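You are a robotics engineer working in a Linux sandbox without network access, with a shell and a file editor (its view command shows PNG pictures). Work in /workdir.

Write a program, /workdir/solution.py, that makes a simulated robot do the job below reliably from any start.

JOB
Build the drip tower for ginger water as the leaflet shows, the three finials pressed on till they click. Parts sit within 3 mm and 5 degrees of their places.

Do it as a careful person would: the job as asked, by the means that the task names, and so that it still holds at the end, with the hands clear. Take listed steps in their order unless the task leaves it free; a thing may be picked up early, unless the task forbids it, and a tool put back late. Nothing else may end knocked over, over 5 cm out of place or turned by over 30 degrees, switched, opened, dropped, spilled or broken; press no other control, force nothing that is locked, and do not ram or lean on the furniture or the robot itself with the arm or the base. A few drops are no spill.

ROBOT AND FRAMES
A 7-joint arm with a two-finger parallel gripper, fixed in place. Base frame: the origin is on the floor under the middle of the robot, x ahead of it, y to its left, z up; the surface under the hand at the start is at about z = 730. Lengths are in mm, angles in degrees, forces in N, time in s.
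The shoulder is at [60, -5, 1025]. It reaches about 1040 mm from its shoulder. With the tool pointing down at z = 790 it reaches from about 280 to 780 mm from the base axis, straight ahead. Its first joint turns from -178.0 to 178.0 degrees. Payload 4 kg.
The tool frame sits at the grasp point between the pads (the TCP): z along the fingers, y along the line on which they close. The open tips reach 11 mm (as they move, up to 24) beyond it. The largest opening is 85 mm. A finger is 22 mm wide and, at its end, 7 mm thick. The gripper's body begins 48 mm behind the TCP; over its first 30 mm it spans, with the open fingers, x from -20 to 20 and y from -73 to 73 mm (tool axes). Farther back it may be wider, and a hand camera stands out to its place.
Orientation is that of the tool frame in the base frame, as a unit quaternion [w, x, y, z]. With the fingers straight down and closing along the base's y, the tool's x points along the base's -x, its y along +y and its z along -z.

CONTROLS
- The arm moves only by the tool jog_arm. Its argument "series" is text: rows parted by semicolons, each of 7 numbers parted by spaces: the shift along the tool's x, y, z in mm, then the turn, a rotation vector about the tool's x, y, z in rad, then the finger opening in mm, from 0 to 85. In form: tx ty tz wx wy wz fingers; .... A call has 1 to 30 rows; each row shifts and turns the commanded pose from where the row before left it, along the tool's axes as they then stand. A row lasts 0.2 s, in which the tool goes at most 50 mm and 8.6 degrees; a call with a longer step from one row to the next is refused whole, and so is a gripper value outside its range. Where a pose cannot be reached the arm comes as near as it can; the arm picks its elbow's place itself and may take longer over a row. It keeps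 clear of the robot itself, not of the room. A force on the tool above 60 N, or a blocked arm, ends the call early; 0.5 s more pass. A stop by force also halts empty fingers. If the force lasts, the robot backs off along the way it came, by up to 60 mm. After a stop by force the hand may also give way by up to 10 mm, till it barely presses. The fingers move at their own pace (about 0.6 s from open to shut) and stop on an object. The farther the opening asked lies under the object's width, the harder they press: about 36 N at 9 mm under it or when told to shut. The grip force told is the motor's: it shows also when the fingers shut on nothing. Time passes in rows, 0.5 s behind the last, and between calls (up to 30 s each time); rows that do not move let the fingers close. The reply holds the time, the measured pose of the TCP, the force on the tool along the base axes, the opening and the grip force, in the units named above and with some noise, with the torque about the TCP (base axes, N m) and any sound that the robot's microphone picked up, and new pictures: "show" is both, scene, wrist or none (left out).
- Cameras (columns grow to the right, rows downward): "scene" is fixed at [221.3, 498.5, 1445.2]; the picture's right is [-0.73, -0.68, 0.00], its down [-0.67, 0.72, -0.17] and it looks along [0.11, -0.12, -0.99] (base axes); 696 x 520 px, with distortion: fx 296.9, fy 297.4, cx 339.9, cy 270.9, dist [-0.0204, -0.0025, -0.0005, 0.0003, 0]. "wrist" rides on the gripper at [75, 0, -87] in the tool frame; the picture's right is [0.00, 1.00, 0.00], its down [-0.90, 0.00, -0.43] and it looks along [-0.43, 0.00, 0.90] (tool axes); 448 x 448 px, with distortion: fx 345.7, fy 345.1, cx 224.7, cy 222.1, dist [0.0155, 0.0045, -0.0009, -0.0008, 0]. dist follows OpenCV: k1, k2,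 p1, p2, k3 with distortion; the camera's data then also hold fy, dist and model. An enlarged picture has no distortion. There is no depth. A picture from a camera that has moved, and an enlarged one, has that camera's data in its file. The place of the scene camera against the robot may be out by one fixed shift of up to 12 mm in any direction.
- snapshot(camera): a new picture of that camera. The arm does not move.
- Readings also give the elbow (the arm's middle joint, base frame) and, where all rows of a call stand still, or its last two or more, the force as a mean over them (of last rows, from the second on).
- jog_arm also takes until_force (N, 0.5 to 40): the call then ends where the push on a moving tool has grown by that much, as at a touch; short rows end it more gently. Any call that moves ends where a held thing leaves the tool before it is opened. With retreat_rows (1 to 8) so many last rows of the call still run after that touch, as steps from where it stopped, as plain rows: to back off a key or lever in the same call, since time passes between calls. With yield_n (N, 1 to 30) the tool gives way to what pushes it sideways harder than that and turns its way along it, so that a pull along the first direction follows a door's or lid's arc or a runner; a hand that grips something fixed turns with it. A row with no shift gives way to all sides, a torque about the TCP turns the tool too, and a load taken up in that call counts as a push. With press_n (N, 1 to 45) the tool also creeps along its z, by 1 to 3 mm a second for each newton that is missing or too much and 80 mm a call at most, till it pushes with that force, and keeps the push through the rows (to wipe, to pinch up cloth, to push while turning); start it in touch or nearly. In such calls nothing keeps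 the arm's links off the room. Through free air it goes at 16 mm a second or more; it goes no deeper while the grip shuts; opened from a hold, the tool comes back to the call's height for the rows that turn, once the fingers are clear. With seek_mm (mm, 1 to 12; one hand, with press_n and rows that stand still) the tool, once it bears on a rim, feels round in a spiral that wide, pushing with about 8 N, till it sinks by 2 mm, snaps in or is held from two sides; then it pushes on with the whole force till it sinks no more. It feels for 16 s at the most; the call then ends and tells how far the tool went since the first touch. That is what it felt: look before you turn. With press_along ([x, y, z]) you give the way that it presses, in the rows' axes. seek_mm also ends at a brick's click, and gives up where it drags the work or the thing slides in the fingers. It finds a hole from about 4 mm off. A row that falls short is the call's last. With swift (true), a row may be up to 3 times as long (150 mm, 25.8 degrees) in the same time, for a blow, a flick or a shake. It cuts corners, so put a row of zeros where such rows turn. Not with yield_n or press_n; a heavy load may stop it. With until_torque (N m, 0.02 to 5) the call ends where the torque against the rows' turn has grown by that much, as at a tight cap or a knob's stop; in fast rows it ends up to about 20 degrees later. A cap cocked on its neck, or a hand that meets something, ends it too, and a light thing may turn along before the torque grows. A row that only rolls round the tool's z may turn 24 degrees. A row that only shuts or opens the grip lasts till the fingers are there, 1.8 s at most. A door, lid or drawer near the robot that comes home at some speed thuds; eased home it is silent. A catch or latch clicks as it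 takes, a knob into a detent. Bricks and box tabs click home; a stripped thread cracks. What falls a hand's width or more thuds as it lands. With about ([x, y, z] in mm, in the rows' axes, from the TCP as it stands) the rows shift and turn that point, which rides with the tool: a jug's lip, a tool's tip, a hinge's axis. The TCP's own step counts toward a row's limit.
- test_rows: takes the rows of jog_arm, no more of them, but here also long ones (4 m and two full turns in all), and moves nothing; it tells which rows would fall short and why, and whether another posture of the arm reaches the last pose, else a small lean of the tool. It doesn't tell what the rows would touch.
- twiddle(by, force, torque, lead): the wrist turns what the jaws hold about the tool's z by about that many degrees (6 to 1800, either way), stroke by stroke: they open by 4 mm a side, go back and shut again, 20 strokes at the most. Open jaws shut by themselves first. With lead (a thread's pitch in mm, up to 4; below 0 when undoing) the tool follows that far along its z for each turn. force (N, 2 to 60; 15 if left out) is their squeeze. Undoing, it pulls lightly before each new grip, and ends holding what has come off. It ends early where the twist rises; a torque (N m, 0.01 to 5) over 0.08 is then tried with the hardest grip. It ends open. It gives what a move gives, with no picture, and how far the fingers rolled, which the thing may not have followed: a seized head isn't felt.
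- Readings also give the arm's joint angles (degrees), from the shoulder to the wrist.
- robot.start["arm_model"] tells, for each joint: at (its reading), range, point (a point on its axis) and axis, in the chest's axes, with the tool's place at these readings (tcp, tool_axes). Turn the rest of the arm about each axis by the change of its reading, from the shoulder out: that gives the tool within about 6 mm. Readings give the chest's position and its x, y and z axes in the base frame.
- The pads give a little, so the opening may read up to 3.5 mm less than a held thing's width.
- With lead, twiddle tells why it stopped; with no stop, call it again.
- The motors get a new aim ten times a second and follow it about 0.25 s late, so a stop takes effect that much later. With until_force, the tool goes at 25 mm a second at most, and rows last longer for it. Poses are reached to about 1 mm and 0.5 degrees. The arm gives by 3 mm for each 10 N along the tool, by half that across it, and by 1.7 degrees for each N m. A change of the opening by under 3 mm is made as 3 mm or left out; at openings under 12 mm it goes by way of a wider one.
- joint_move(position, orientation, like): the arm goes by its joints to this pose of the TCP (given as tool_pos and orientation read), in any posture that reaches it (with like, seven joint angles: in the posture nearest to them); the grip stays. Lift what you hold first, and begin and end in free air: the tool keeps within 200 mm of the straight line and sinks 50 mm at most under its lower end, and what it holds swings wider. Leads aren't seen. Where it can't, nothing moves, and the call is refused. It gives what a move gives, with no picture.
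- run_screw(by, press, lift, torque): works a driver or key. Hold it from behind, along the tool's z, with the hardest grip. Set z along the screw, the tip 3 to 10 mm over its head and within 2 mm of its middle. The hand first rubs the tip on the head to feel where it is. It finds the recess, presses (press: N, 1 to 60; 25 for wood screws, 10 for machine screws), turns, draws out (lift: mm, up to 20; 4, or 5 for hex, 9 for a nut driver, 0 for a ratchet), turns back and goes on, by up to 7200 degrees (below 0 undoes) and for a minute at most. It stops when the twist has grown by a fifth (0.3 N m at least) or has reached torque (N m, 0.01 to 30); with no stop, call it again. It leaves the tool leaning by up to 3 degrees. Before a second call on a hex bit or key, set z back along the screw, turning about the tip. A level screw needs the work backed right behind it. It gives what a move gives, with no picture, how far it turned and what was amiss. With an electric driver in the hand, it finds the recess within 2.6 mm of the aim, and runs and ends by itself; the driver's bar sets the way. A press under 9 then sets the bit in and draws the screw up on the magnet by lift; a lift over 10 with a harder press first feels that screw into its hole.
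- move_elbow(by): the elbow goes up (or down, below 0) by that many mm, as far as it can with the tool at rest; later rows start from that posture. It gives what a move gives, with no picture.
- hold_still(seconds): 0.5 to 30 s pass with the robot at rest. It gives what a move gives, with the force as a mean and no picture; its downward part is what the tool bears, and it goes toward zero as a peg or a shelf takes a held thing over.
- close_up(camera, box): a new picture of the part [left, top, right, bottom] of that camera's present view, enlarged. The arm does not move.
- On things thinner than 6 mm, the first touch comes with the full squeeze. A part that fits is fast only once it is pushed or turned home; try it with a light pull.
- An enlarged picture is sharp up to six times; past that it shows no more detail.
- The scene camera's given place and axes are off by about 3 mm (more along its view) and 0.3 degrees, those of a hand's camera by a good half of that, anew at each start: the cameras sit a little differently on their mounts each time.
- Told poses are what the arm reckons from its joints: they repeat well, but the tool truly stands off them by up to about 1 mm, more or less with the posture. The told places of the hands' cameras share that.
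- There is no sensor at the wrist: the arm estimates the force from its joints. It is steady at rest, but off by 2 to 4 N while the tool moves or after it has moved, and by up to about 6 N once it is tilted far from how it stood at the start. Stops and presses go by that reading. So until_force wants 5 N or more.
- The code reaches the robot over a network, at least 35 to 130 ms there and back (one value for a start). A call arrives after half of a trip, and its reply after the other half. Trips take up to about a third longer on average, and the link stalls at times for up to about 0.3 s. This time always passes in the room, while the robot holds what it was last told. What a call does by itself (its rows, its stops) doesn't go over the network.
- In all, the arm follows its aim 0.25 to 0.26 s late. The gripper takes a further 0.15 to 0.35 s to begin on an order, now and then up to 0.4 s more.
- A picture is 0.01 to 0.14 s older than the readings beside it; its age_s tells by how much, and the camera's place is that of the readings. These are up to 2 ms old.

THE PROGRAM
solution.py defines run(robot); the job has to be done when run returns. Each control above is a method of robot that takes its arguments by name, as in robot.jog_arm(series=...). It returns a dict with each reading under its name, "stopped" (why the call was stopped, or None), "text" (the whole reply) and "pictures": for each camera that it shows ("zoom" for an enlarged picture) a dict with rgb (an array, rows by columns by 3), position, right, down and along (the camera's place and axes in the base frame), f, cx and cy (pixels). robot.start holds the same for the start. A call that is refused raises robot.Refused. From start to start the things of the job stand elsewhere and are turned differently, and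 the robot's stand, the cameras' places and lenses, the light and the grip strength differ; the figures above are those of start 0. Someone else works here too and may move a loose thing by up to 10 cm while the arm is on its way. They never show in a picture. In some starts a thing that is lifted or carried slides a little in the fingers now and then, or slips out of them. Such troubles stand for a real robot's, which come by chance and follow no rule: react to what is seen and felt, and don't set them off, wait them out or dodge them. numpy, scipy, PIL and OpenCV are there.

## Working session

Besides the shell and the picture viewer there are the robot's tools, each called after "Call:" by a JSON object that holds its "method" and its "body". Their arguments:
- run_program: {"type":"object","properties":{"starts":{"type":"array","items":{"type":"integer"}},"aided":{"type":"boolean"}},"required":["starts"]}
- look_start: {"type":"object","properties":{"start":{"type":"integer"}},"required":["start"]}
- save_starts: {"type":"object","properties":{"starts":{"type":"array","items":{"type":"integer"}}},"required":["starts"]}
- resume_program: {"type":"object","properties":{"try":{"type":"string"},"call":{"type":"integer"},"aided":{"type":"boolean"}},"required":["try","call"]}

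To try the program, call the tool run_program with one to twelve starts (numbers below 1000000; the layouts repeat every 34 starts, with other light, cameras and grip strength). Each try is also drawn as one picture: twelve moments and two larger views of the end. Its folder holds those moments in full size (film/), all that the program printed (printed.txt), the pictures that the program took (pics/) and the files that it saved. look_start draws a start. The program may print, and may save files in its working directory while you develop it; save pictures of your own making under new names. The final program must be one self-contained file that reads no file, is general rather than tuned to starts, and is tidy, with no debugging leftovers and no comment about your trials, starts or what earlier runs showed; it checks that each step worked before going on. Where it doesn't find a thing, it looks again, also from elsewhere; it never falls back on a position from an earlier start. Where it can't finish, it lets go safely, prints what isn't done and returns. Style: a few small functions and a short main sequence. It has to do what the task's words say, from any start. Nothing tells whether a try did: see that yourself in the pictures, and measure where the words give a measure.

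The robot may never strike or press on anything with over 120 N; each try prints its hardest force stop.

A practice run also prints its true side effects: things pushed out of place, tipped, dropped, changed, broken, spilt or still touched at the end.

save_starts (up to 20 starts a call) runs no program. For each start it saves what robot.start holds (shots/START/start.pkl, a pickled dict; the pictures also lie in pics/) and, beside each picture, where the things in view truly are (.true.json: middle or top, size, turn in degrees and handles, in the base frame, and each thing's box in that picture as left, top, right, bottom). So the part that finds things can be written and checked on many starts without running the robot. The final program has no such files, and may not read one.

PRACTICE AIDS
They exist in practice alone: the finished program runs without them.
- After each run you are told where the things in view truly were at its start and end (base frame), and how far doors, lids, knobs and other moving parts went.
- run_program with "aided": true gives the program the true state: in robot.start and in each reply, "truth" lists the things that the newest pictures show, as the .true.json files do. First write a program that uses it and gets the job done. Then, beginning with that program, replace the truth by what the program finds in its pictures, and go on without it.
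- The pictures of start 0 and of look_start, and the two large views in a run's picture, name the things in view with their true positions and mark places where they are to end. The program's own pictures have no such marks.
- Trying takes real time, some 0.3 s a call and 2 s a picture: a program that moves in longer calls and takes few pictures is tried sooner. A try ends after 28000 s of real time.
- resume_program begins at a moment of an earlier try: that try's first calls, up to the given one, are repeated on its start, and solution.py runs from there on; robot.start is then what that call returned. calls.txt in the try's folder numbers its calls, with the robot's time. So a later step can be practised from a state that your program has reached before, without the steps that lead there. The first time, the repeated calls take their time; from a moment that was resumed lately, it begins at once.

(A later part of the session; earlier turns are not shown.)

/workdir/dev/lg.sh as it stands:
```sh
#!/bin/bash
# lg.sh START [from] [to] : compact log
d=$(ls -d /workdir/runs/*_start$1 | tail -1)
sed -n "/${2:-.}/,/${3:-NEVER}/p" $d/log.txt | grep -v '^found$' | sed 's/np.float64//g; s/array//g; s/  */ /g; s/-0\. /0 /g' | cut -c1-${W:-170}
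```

Call:
{"method": "run_program", "body": {"starts": [4,6,7,10,11,12]}}

```text
start 4: the program ran to its end; ended at 3688 s after 2420 calls; force stops 0; side effects: none; picture: runs/028_start4/film.png
truly, at the start (base frame, mm): tower base middle [457.0, 91.0, 741.0], turned -55.0 degrees; pale post middle [244.0, 333.0, 811.0], turned -47.0 degrees; dark post middle [290.0, 376.0, 814.0], turned -47.0 degrees; pale post middle [279.0, 297.0, 811.0], turned -47.0 degrees; dark post middle [324.0, 339.0, 814.0], turned -47.0 degrees; pale post middle [313.0, 260.0, 811.0], turned -47.0 degrees; dark post middle [358.0, 303.0, 814.0], turned -47.0 degrees; tower deck middle [140.0, 473.0, 736.0], turned 52.0 degrees; tower deck middle [562.0, 305.0, 736.0], turned -14.0 degrees; ginger basket middle [541.0, -35.0, 747.0], turned -34.0 degrees; cumin basket middle [940.0, -7.0, 743.0], turned -95.0 degrees; lemon peel basket middle [801.0, -72.0, 743.0], turned 163.0 degrees; carafe middle [826.0, 59.0, 761.0], turned -82.0 degrees; drip funnel middle [262.0, 174.0, 758.0], turned 34.0 degrees; filter disc middle [643.0, -102.0, 738.0], turned 160.0 degrees; drip valve middle [429.0, 599.0, 754.0], turned 65.0 degrees
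truly, at the end (base frame, mm): tower base middle [427.0, 107.0, 741.0], turned -77.0 degrees; pale post middle [471.0, 117.0, 799.0], turned -140.0 degrees; dark post middle [471.0, 117.0, 921.0], turned -142.0 degrees; pale post middle [372.0, 148.0, 799.0], turned -139.0 degrees; dark post middle [372.0, 148.0, 921.0], turned -139.0 degrees; dark post middle [395.0, 47.0, 921.0], turned -107.0 degrees; tower deck middle [427.0, 107.0, 843.0], turned -78.0 degrees; tower deck middle [428.0, 107.0, 977.0], turned -78.0 degrees; ginger basket middle [414.0, 105.0, 888.0], turned -53.0 degrees; cumin basket middle [414.0, 105.0, 912.0], turned -129.0 degrees; lemon peel basket middle [415.0, 106.0, 932.0], turned 141.0 degrees; carafe middle [412.0, 106.0, 779.0], turned -130.0 degrees; drip funnel middle [413.0, 104.0, 849.0], turned -13.0 degrees; drip valve middle [429.0, 599.0, 754.0], turned 65.0 degrees; water tank middle [733.0, 12.0, 758.0], turned -145.0 degrees; tank lid middle [745.0, 161.0, 744.0], turned 171.0 degrees
Trouble: the finial slipped out of the fingers.
Trouble: the finial does not go into its seat.
Trouble: the finial does not go into its seat.
Trouble: the finial does not go into its seat.
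Trouble: the finial does not go into its seat.
Trouble: the finial does not go into its seat.
Trouble: the finial does not go into its seat.
Trouble: no finial is to be seen.
Trouble: no finial is to be seen.
Trouble: no finial is to be seen.
Trouble: no finial is to be seen.
Trouble: no finial is to be seen.
Trouble: no finial is to be seen.
Trouble: the base is not to be seen.
Not done: the finial and the 3 parts after it are not in place; only 2 of the finials clicked.

start 6: the program ran to its end; ended at 1061 s after 682 calls; force stops 0; side effects: none; picture: runs/028_start6/film.png
truly, at the start (base frame, mm): tower base middle [478.0, 91.0, 741.0], turned 46.0 degrees; pale post middle [178.0, 339.0, 811.0], turned -46.0 degrees; dark post middle [223.0, 382.0, 814.0], turned -46.0 degrees; pale post middle [212.0, 303.0, 811.0], turned -46.0 degrees; dark post middle [257.0, 346.0, 814.0], turned -46.0 degrees; pale post middle [247.0, 267.0, 811.0], turned -46.0 degrees; dark post middle [292.0, 310.0, 814.0], turned -46.0 degrees; tower deck middle [373.0, 604.0, 745.0], turned -89.0 degrees; tower deck middle [499.0, 333.0, 743.0], turned 8.0 degrees; ginger basket middle [606.0, 225.0, 747.0], turned 131.0 degrees; cumin basket middle [717.0, -240.0, 743.0], turned 90.0 degrees; lemon peel basket middle [726.0, -50.0, 743.0], turned 132.0 degrees; carafe middle [629.0, -8.0, 761.0], turned 31.0 degrees; drip funnel middle [338.0, 145.0, 758.0], turned 131.0 degrees; filter disc middle [801.0, -205.0, 738.0], turned -50.0 degrees; drip valve middle [390.0, 210.0, 754.0], turned -138.0 degrees
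truly, at the end (base frame, mm): tower base middle [478.0, 91.0, 741.0], turned 46.0 degrees; pale post middle [447.0, 122.0, 799.0], turned -120.0 degrees; dark post middle [447.0, 122.0, 921.0], turned -121.0 degrees; dark post middle [475.0, 23.0, 921.0], turned -136.0 degrees; dark post middle [548.0, 96.0, 921.0], turned -91.0 degrees; tower deck middle [479.0, 91.0, 977.0], turned 46.0 degrees; tower deck middle [478.0, 91.0, 843.0], turned 46.0 degrees; ginger basket middle [490.0, 80.0, 888.0], turned 131.0 degrees; cumin basket middle [490.0, 80.0, 912.0], turned -180.0 degrees; carafe middle [491.0, 81.0, 779.0], turned 47.0 degrees; drip funnel middle [490.0, 80.0, 849.0], turned 117.0 degrees; drip valve middle [489.0, 81.0, 979.0], turned -152.0 degrees; water tank middle [489.0, 80.0, 1026.0], turned 162.0 degrees; tank lid middle [490.0, 80.0, 1071.0], turned 120.0 degrees; finial middle [447.0, 122.0, 994.0], turned 117.0 degrees; finial middle [548.0, 96.0, 994.0], turned -94.0 degrees
Trouble: the cumin basket is not where it was.
The drip tower is built.

start 7: the program ran to its end; ended at 2842 s after 1938 calls; force stops 0; side effects: none; picture: runs/028_start7/film.png
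truly, at the start (base frame, mm): tower base middle [507.0, 209.0, 741.0], turned 136.0 degrees; pale post middle [247.0, 372.0, 811.0], turned -44.0 degrees; dark post middle [290.0, 417.0, 814.0], turned -44.0 degrees; pale post middle [283.0, 337.0, 811.0], turned -44.0 degrees; dark post middle [326.0, 382.0, 814.0], turned -44.0 degrees; pale post middle [319.0, 303.0, 811.0], turned -44.0 degrees; dark post middle [362.0, 347.0, 814.0], turned -44.0 degrees; tower deck middle [284.0, 603.0, 743.0], turned 100.0 degrees; tower deck middle [624.0, 330.0, 736.0], turned 26.0 degrees; ginger basket middle [830.0, 150.0, 747.0], turned 172.0 degrees; cumin basket middle [749.0, 220.0, 743.0], turned 82.0 degrees; lemon peel basket middle [860.0, 49.0, 743.0], turned 72.0 degrees; carafe middle [622.0, 23.0, 761.0], turned -120.0 degrees; drip funnel middle [172.0, 446.0, 758.0], turned -94.0 degrees; filter disc middle [792.0, -102.0, 738.0], turned -128.0 degrees; drip valve middle [186.0, 322.0, 754.0], turned 134.0 degrees
truly, at the end (base frame, mm): tower base middle [507.0, 209.0, 741.0], turned 136.0 degrees; pale post middle [476.0, 177.0, 799.0], turned -118.0 degrees; dark post middle [477.0, 177.0, 921.0], turned -119.0 degrees; dark post middle [576.0, 205.0, 921.0], turned -116.0 degrees; pale post middle [501.0, 277.0, 799.0], turned -58.0 degrees; dark post middle [501.0, 277.0, 921.0], turned -57.0 degrees; tower deck middle [508.0, 209.0, 977.0], turned 136.0 degrees; tower deck middle [507.0, 209.0, 843.0], turned 136.0 degrees; ginger basket middle [518.0, 220.0, 888.0], turned -172.0 degrees; cumin basket middle [517.0, 220.0, 912.0], turned 98.0 degrees; lemon peel basket middle [517.0, 220.0, 932.0], turned 103.0 degrees; carafe middle [518.0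, 219.0, 779.0], turned -88.0 degrees; drip funnel middle [518.0, 220.0, 849.0], turned -138.0 degrees; drip valve middle [186.0, 322.0, 754.0], turned 134.0 degrees; water tank middle [412.0, 121.0, 766.0], turned -152.0 degrees; tank lid middle [756.0, 66.0, 745.0], turned 22.0 degrees
Trouble: the deck is not where it was.
Trouble: the finial slipped out of the fingers.
Trouble: the finial does not go into its seat.
Trouble: the finial does not show in its seat.
Trouble: the finial does not go into its seat.
Trouble: no finial is to be seen.
Trouble: no finial is to be seen.
Trouble: no finial is to be seen.
Trouble: the finial does not go into its seat.
Trouble: the finial slipped out of the fingers.
Trouble: no finial is to be seen.
Trouble: no finial is to be seen.
Trouble: no finial is to be seen.
Not done: the finial and the 3 parts after it are not in place; only 2 of the finials clicked.

start 10: the program ran to its end; ended at 2885 s after 1311 calls; force stops 0; side effects: none; picture: runs/028_start10/film.png
truly, at the start (base frame, mm): tower base middle [478.0, -283.0, 741.0], turned -89.0 degrees; pale post middle [322.0, 84.0, 811.0], turned -94.0 degrees; dark post middle [384.0, 79.0, 814.0], turned -94.0 degrees; pale post middle [318.0, 34.0, 811.0], turned -94.0 degrees; dark post middle [380.0, 29.0, 814.0], turned -94.0 degrees; pale post middle [314.0, -16.0, 811.0], turned -94.0 degrees; dark post middle [376.0, -21.0, 814.0], turned -94.0 degrees; tower deck middle [555.0, 170.0, 745.0], turned 150.0 degrees; tower deck middle [581.0, -61.0, 748.0], turned 24.0 degrees; ginger basket middle [368.0, -525.0, 747.0], turned 39.0 degrees; cumin basket middle [286.0, -661.0, 743.0], turned -125.0 degrees; lemon peel basket middle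 [406.0, -627.0, 743.0], turned -179.0 degrees; carafe middle [413.0, -433.0, 761.0], turned 111.0 degrees; drip funnel middle [306.0, -76.0, 764.0], turned -94.0 degrees; filter disc middle [387.0, -707.0, 738.0], turned 147.0 degrees; drip valve middle [271.0, -307.0, 754.0], turned 34.0 degrees
truly, at the end (base frame, mm): tower base middle [478.0, -283.0, 741.0], turned -89.0 degrees; pale post middle [523.0, -282.0, 800.0], turned -168.0 degrees; dark post middle [384.0, 79.0, 814.0], turned -94.0 degrees; pale post middle [432.0, -231.0, 800.0], turned -168.0 degrees; dark post middle [380.0, 29.0, 814.0], turned -94.0 degrees; pale post middle [434.0, -335.0, 800.0], turned -138.0 degrees; dark post middle [376.0, -21.0, 814.0], turned -94.0 degrees; tower deck middle [555.0, 170.0, 745.0], turned 150.0 degrees; tower deck middle [479.0, -283.0, 843.0], turned -89.0 degrees; ginger basket middle [368.0, -525.0, 747.0], turned 39.0 degrees; cumin basket middle [286.0, -661.0, 743.0], turned -125.0 degrees; lemon peel basket middle [406.0, -627.0, 743.0], turned -179.0 degrees; carafe middle [464.0, -283.0, 779.0], turned 126.0 degrees; drip funnel middle [464.0, -283.0, 849.0], turned -109.0 degrees; filter disc middle [387.0, -707.0, 738.0], turned 147.0 degrees; drip valve middle [271.0, -307.0, 754.0], turned 34.0 degrees
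Trouble: the arm was held up on its way.
Trouble: the arm was held up on its way.
Trouble: no filter disc is to be seen.
Trouble: the arm was held up on its way.
Trouble: no filter disc is to be seen.
Trouble: no filter disc is to be seen.
Trouble: the arm was held up on its way.
Trouble: the arm was held up on its way.
Trouble: no filter disc is to be seen.
Trouble: no filter disc is to be seen.
Not done: the filter disc and the 13 parts after it are not in place; only 0 of the finials clicked.

start 11: the program ran to its end; ended at 939 s after 634 calls; force stops 0; side effects: none; picture: runs/028_start11/film.png
truly, at the start (base frame, mm): tower base middle [489.0, 347.0, 741.0], turned -46.0 degrees; pale post middle [189.0, 486.0, 811.0], turned -46.0 degrees; dark post middle [233.0, 530.0, 814.0], turned -46.0 degrees; pale post middle [224.0, 451.0, 811.0], turned -46.0 degrees; dark post middle [268.0, 494.0, 814.0], turned -46.0 degrees; pale post middle [259.0, 415.0, 811.0], turned -46.0 degrees; dark post middle [303.0, 458.0, 814.0], turned -46.0 degrees; tower deck middle [308.0, 757.0, 744.0], turned 40.0 degrees; tower deck middle [461.0, 597.0, 745.0], turned 29.0 degrees; ginger basket middle [709.0, 140.0, 747.0], turned -98.0 degrees; cumin basket middle [466.0, 156.0, 743.0], turned 150.0 degrees; lemon peel basket middle [777.0, 281.0, 743.0], turned -71.0 degrees; carafe middle [726.0, 24.0, 761.0], turned -118.0 degrees; drip funnel middle [165.0, 613.0, 758.0], turned 159.0 degrees; filter disc middle [918.0, 251.0, 738.0], turned 53.0 degrees; drip valve middle [174.0, 399.0, 754.0], turned 142.0 degrees
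truly, at the end (base frame, mm): tower base middle [489.0, 347.0, 741.0], turned -46.0 degrees; dark post middle [522.0, 378.0, 921.0], turned -91.0 degrees; pale post middle [420.0, 353.0, 799.0], turned -91.0 degrees; dark post middle [421.0, 353.0, 921.0], turned -91.0 degrees; pale post middle [493.0, 279.0, 799.0], turned -77.0 degrees; dark post middle [493.0, 278.0, 921.0], turned -77.0 degrees; tower deck middle [489.0, 347.0, 977.0], turned -46.0 degrees; tower deck middle [488.0, 347.0, 843.0], turned -46.0 degrees; ginger basket middle [478.0, 337.0, 888.0], turned -69.0 degrees; cumin basket middle [478.0, 336.0, 912.0], turned 179.0 degrees; carafe middle [480.0, 337.0, 779.0], turned -74.0 degrees; drip funnel middle [479.0, 337.0, 849.0], turned 129.0 degrees; drip valve middle [478.0, 336.0, 979.0], turned 110.0 degrees; water tank middle [478.0, 337.0, 1026.0], turned -109.0 degrees; tank lid middle [478.0, 337.0, 1071.0], turned -74.0 degrees; finial middle [493.0, 278.0, 994.0], turned -27.0 degrees
The drip tower is built.

start 12: the program ran to its end; ended at 1004 s after 670 calls; force stops 0; side effects: none; picture: runs/028_start12/film.png
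truly, at the start (base frame, mm): tower base middle [549.0, 308.0, 741.0], turned -43.0 degrees; pale post middle [198.0, 473.0, 811.0], turned -49.0 degrees; dark post middle [245.0, 513.0, 814.0], turned -49.0 degrees; pale post middle [231.0, 435.0, 811.0], turned -49.0 degrees; dark post middle [278.0, 476.0, 814.0], turned -49.0 degrees; pale post middle [264.0, 397.0, 811.0], turned -49.0 degrees; dark post middle [310.0, 438.0, 814.0], turned -49.0 degrees; tower deck middle [352.0, 621.0, 748.0], turned -71.0 degrees; tower deck middle [493.0, 505.0, 748.0], turned -38.0 degrees; ginger basket middle [683.0, 375.0, 747.0], turned -61.0 degrees; cumin basket middle [814.0, 265.0, 743.0], turned -50.0 degrees; lemon peel basket middle [951.0, 70.0, 743.0], turned 123.0 degrees; carafe middle [727.0, 108.0, 761.0], turned -30.0 degrees; drip funnel middle [419.0, 182.0, 758.0], turned 130.0 degrees; filter disc middle [684.0, -22.0, 738.0], turned -88.0 degrees; drip valve middle [468.0, 226.0, 754.0], turned 132.0 degrees
truly, at the end (base frame, mm): tower base middle [549.0, 308.0, 741.0], turned -43.0 degrees; pale post middle [580.0, 341.0, 799.0], turned -106.0 degrees; dark post middle [580.0, 342.0, 921.0], turned -106.0 degrees; pale post middle [481.0, 310.0, 799.0], turned -106.0 degrees; dark post middle [481.0, 310.0, 921.0], turned -106.0 degrees; tower deck middle [549.0, 308.0, 977.0], turned -42.0 degrees; tower deck middle [549.0, 308.0, 843.0], turned -42.0 degrees; ginger basket middle [539.0, 298.0, 888.0], turned -59.0 degrees; drip funnel middle [538.0, 298.0, 849.0], turned 132.0 degrees; drip valve middle [538.0, 296.0, 979.0], turned -90.0 degrees; water tank middle [539.0, 297.0, 1026.0], turned 168.0 degrees; tank lid middle [539.0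, 298.0, 1071.0], turned 68.0 degrees; finial middle [580.0, 342.0, 994.0], turned 92.0 degrees; finial middle [481.0, 310.0, 994.0], turned -23.0 degrees
The drip tower is built.
```

```bash
cd /workdir/dev && ./lg.sh 4 '== finial' | grep -v '^found\|lag\|plan cost' | cut -c1-150 | awk '/ in \[/{n++; if(n>4 && n%13>1) next} / hold /{h++; if(h>6 && h%15>1) next} {print}' | grep -v 'move False' | head -70
```

```text
== finial 672.5
pick finial [676.5 201.2 741. ] tilt 0 lean 0 [0 0. 30.8]
 sight 0.73 [-1.1 -1.1 0. ] t0.0
 sight 0.67 [-0.5 -0.1 0. ] t0.0
 sight 0.69 [-0.1 -0.2 0. ] t0.0
 width 20.9 22 [-0.2 0.2 1.1]
 hold #2 0.92 0.92 0.87 0.87 [ 0.1 0.3 0 ] [0 0. -0.] foot [ 0.1 0.3 0 ] w 20.9
 hold #2 0.84 0.85 0.76 0.76 [ 0.1 0 0 ] [0 0. 0.] foot [ 0.1 0 0 ] w 20.9
 seat 0.50 [-0.6 -0.2 0 ] drift [-0.2 -0.1 0 ]
 in [0.9 0.4 1.5] [-0.8, -1.7, 3.1] 
 in [0.5 0.2 1.5] [-1.0, -0.8, 1.0] 
 HEARD snap 722.6
 pressed 0 [ 2.1 0.8 -0.1] 13.4 [-1.8, -2.2, 23.9] True
 placed 0.67 [0.3 0.1 0.4] t0.6 c0.99
== finial 725.8
pick finial [706.1 -53.1 741. ] tilt 0 lean 0 [0 0. 30.8]
 sight 0.74 [-1.8 -0.6 0. ] t0.0
 sight 0.69 [-0.1 -0.3 0. ] t0.0
 sight 0.65 [-0.2 -0.1 0. ] t0.0
 width 20.9 22 [-0.4 -0.1 0.8]
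TROUBLE the finial slipped out of the fingers 742.0 [704.3 -54.2 838. ]
 identify finial [ 720.3 -104.7 741. ] finial 0.45 [ 722. -107. 741.] t0| tank 0.18 [ 720. -108. 767.] t0| finial 0.37 [ 718. -107. 741.] t90| tank 0.
 identify tank [731.8 19.2 767. ] tank 0.16 [738. 10. 767.] t0| tank 0.52 [733. 14. 758.] t90|
pick finial [ 721.7 -106.8 741. ] tilt 0 lean 0 [0 0. 30.8]
 sight 0.75 [-4. 2. 0.] t0.0
 sight 0.66 [-0.7 1.4 0. ] t0.0
 sight 0.64 [-0.5 0.7 0. ] t0.0
 width 20.9 22 [-0.4 0.1 0.6]
 hold #2 0.88 0.90 0.81 0.81 [0.1 0.1 0.1] [0 0 -0.] foot [0.1 0.1 0.1] w 20.9
 hold #0 0.91 0.84 0.71 0.63 [ 5.5 0. -7.2] [0. 0. 0.] foot [ 5.5 0. -7.2] w 20.9
 seat 0.54 [ 1. -0.2 0 ] drift [ 0.8 -0.4 0 ]
 in [ 0.8 0.1 17.4] [-1.1, -1.1, 2.2] 
 hold #2 0.85 0.85 0.84 0.81 [0.3 0.1 0.2] [0. 0. 0.] foot [0.4 0.1 0.2] w 20.9
 in [ 0.1 0.1 17.1] [-0.7, -0.7, 0.9] 
 hold #2 0.85 0.85 0.88 0.80 [-0.3 0.1 -0.2] [0 0 -0.] foot [-0.3 0.1 -0.2] w 20.9
 in [-0.1 0.3 17.4] [-0.8, -0.8, 3.1] 
 hold #2 0.86 0.86 0.86 0.85 [-0.4 0. -0.3] [ 0. 0 -0.] foot [-0.4 0. -0.3] w 20.9
 in [ 0. 0.2 17.6] [-0.2, -1.3, 1.1] 
 hold #2 0.83 0.83 0.82 0.82 [0.2 0.2 0.1] [0 0. 0.] foot [0.2 0.2 0.1] w 20.9
TROUBLE the finial does not go into its seat 973.7 [ 386.3 103.2 1049.3]
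 in [0.3 0.5 6.9] [-0.8, 0.5, 2.6] 
 identify finial [ 710.1 -102.7 741. ] finial 0.42 [ 711. -106. 741.] t0| finial 0.42 [ 708. -107. 740.] t91|
 identify finial [ 710. -106. 740.9] finial 0.43 [ 711. -106. 741.] t0| finial 0.39 [ 708. -107. 741.] t90|
pick finial [ 710.8 -106.2 741. ] tilt 0 lean 0 [0 0. 30.8]
 sight 0.72 [-1.7 -3.8 0. ] t0.0
 sight 0.67 [ 0.1 -2.2 0. ] t0.0
 sight 0.61 [ 0.2 -1.2 0. ] t0.0
 width 20.9 22 [0.2 0.4 1.2]
 seat 0.54 [ 1.1 0.1 0 ] drift [ 1.9 -0.3 0 ]
 in [ 0.5 0.2 17.2] [-0.2, -0.9, 0.7] 
 hold #2 0.82 0.82 0.84 0.84 [0 0 -0.1] [ 0. 0 0.] foot [0 0 -0.1] w 20.9
 hold #2 0.86 0.89 0.87 0.80 [ 0.3 0 0.1] [ 0. 0. -0.] foot [ 0.3 0 0.1] w 20.9
 in [-0.1 -0.3 17.7] [-1.4, 0.6, 1.7] 
 in [-0.3 0.4 17.5] [0.4, -0.4, 2.9] 
 hold #2 0.85 0.85 0.85 0.85 [0.2 0.1 0.1] [0 0. -0.] foot [0.2 0.1 0.1] w 20.9
 hold #2 0.89 0.89 0.85 0.85 [0.1 0.2 0.1] [0 0 0.] foot [0.1 0.2 0.1] w 20.9
TROUBLE the finial does not go into its seat 1267.0 [ 388.7 103.8 1050.3]
 identify lid [744.8 163.6 744. ] finial 0.21 [748. 165. 741.] t0| tank 0.20 [736. 167. 767.] t0| lid 0.58 [744. 163. 744.] t0|
 identify finial [ 712.1 -110.7 741. ] finial 0.44 [ 712. -112. 741.] t0| tank 0.18 [ 710. -113. 767.] t0| finial 0.40 [ 709. -113. 741.] t91| tank 0.
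 identify tank [674.5 103.8 768. ] tank 0.24 [671. 109. 768.] t0| tank 0.31 [668. 105. 764.] t42|
 identify tank [736. 10. 758.9] tank 0.17 [738. 10. 767.] t0| tank 0.49 [733. 14. 757.] t91|
pick finial [ 712. -112.4 741. ] tilt 0 lean 0 [0 0. 30.8]
 sight 0.77 [0.5 1.4 0. ] t0.0
 sight 0.73 [1.1 1.2 0. ] t0.0
 sight 0.65 [0.8 0.9 0. ] t0.0
 width 20.9 22 [-0.1 0.2 0.6]
 seat 0.57 [-0.1 0.3 0 ] drift [ 1.8 0 0 ]
 in [ 0.4 0.5 18.1] [-0.6, -0.3, 1.7] 
 in [-0.4 0.6 17.8] [1.1, 0.7, 3.2] 
 hold #2 0.82 0.82 0.79 0.79 [-0.1 -0.1 0 ] [ 0. 0 -0.] foot [-0.1 -0.1 0 ] w 20.5
```

View /workdir/runs/028_start4/film.png

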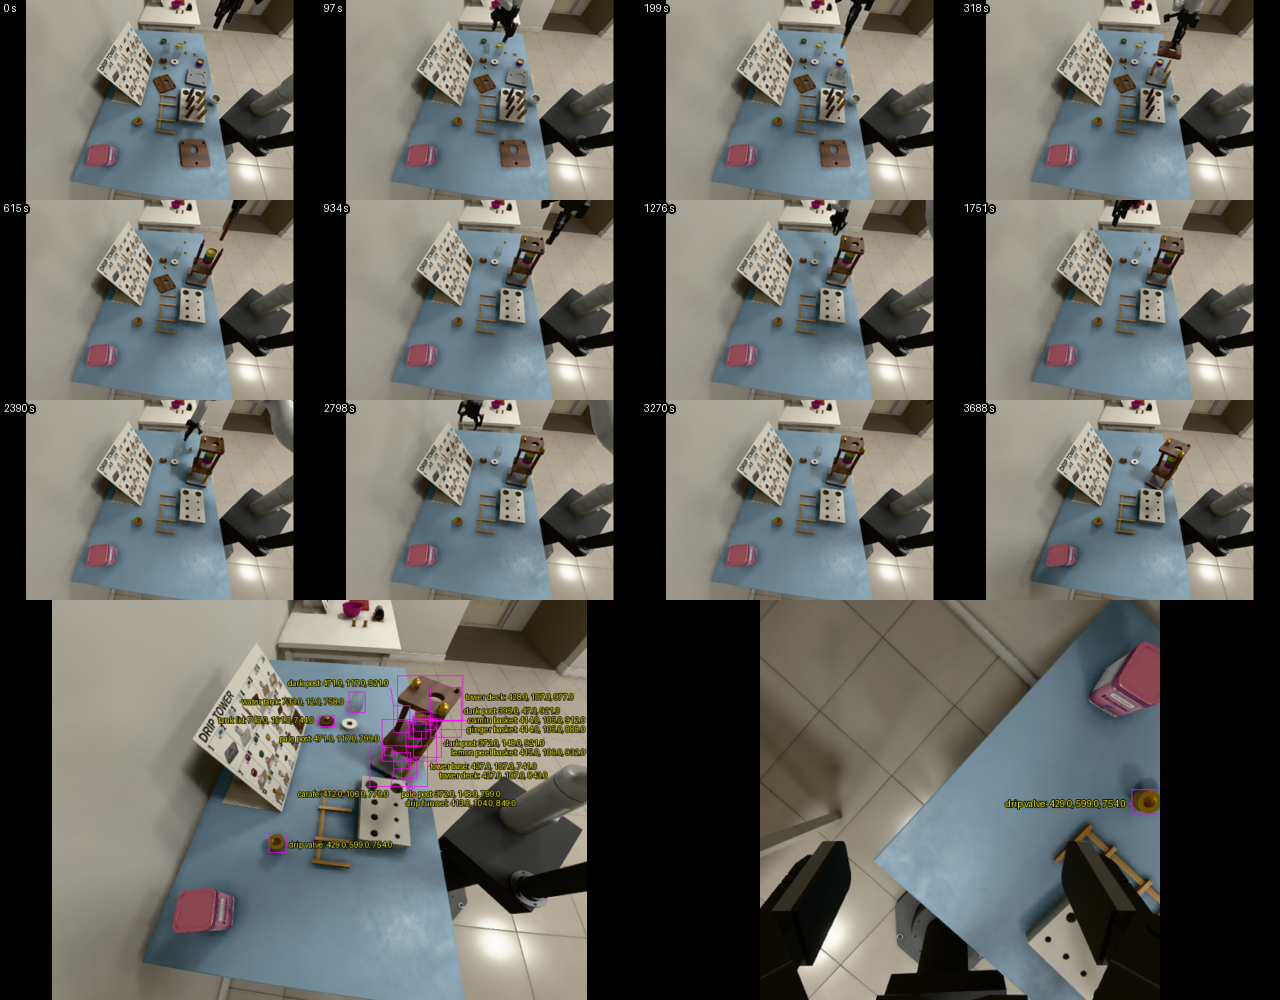

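```bash
cd /workdir; ls; wc -l src/*.py; ls runs | tail -20
```

```text
build.sh
dev
pics
runs
shots
solution.py
src
src_bak1
src_bak2
start0
top.py
v
  282 src/a_shapes.py
  210 src/b_vision.py
  187 src/c_find.py
  180 src/d_hand.py
   55 src/e_arm.py
  207 src/f_bench.py
  351 src/g_build.py
   18 src/h_dev.py
 1490 total
025_start8
025_start9
026_start1
026_start17
026_start18
026_start26
026_start33
026_start8
027_start17
027_start2
027_start26
027_start3
027_start4
027_start8
028_start10
028_start11
028_start12
028_start4
028_start6
028_start7
```

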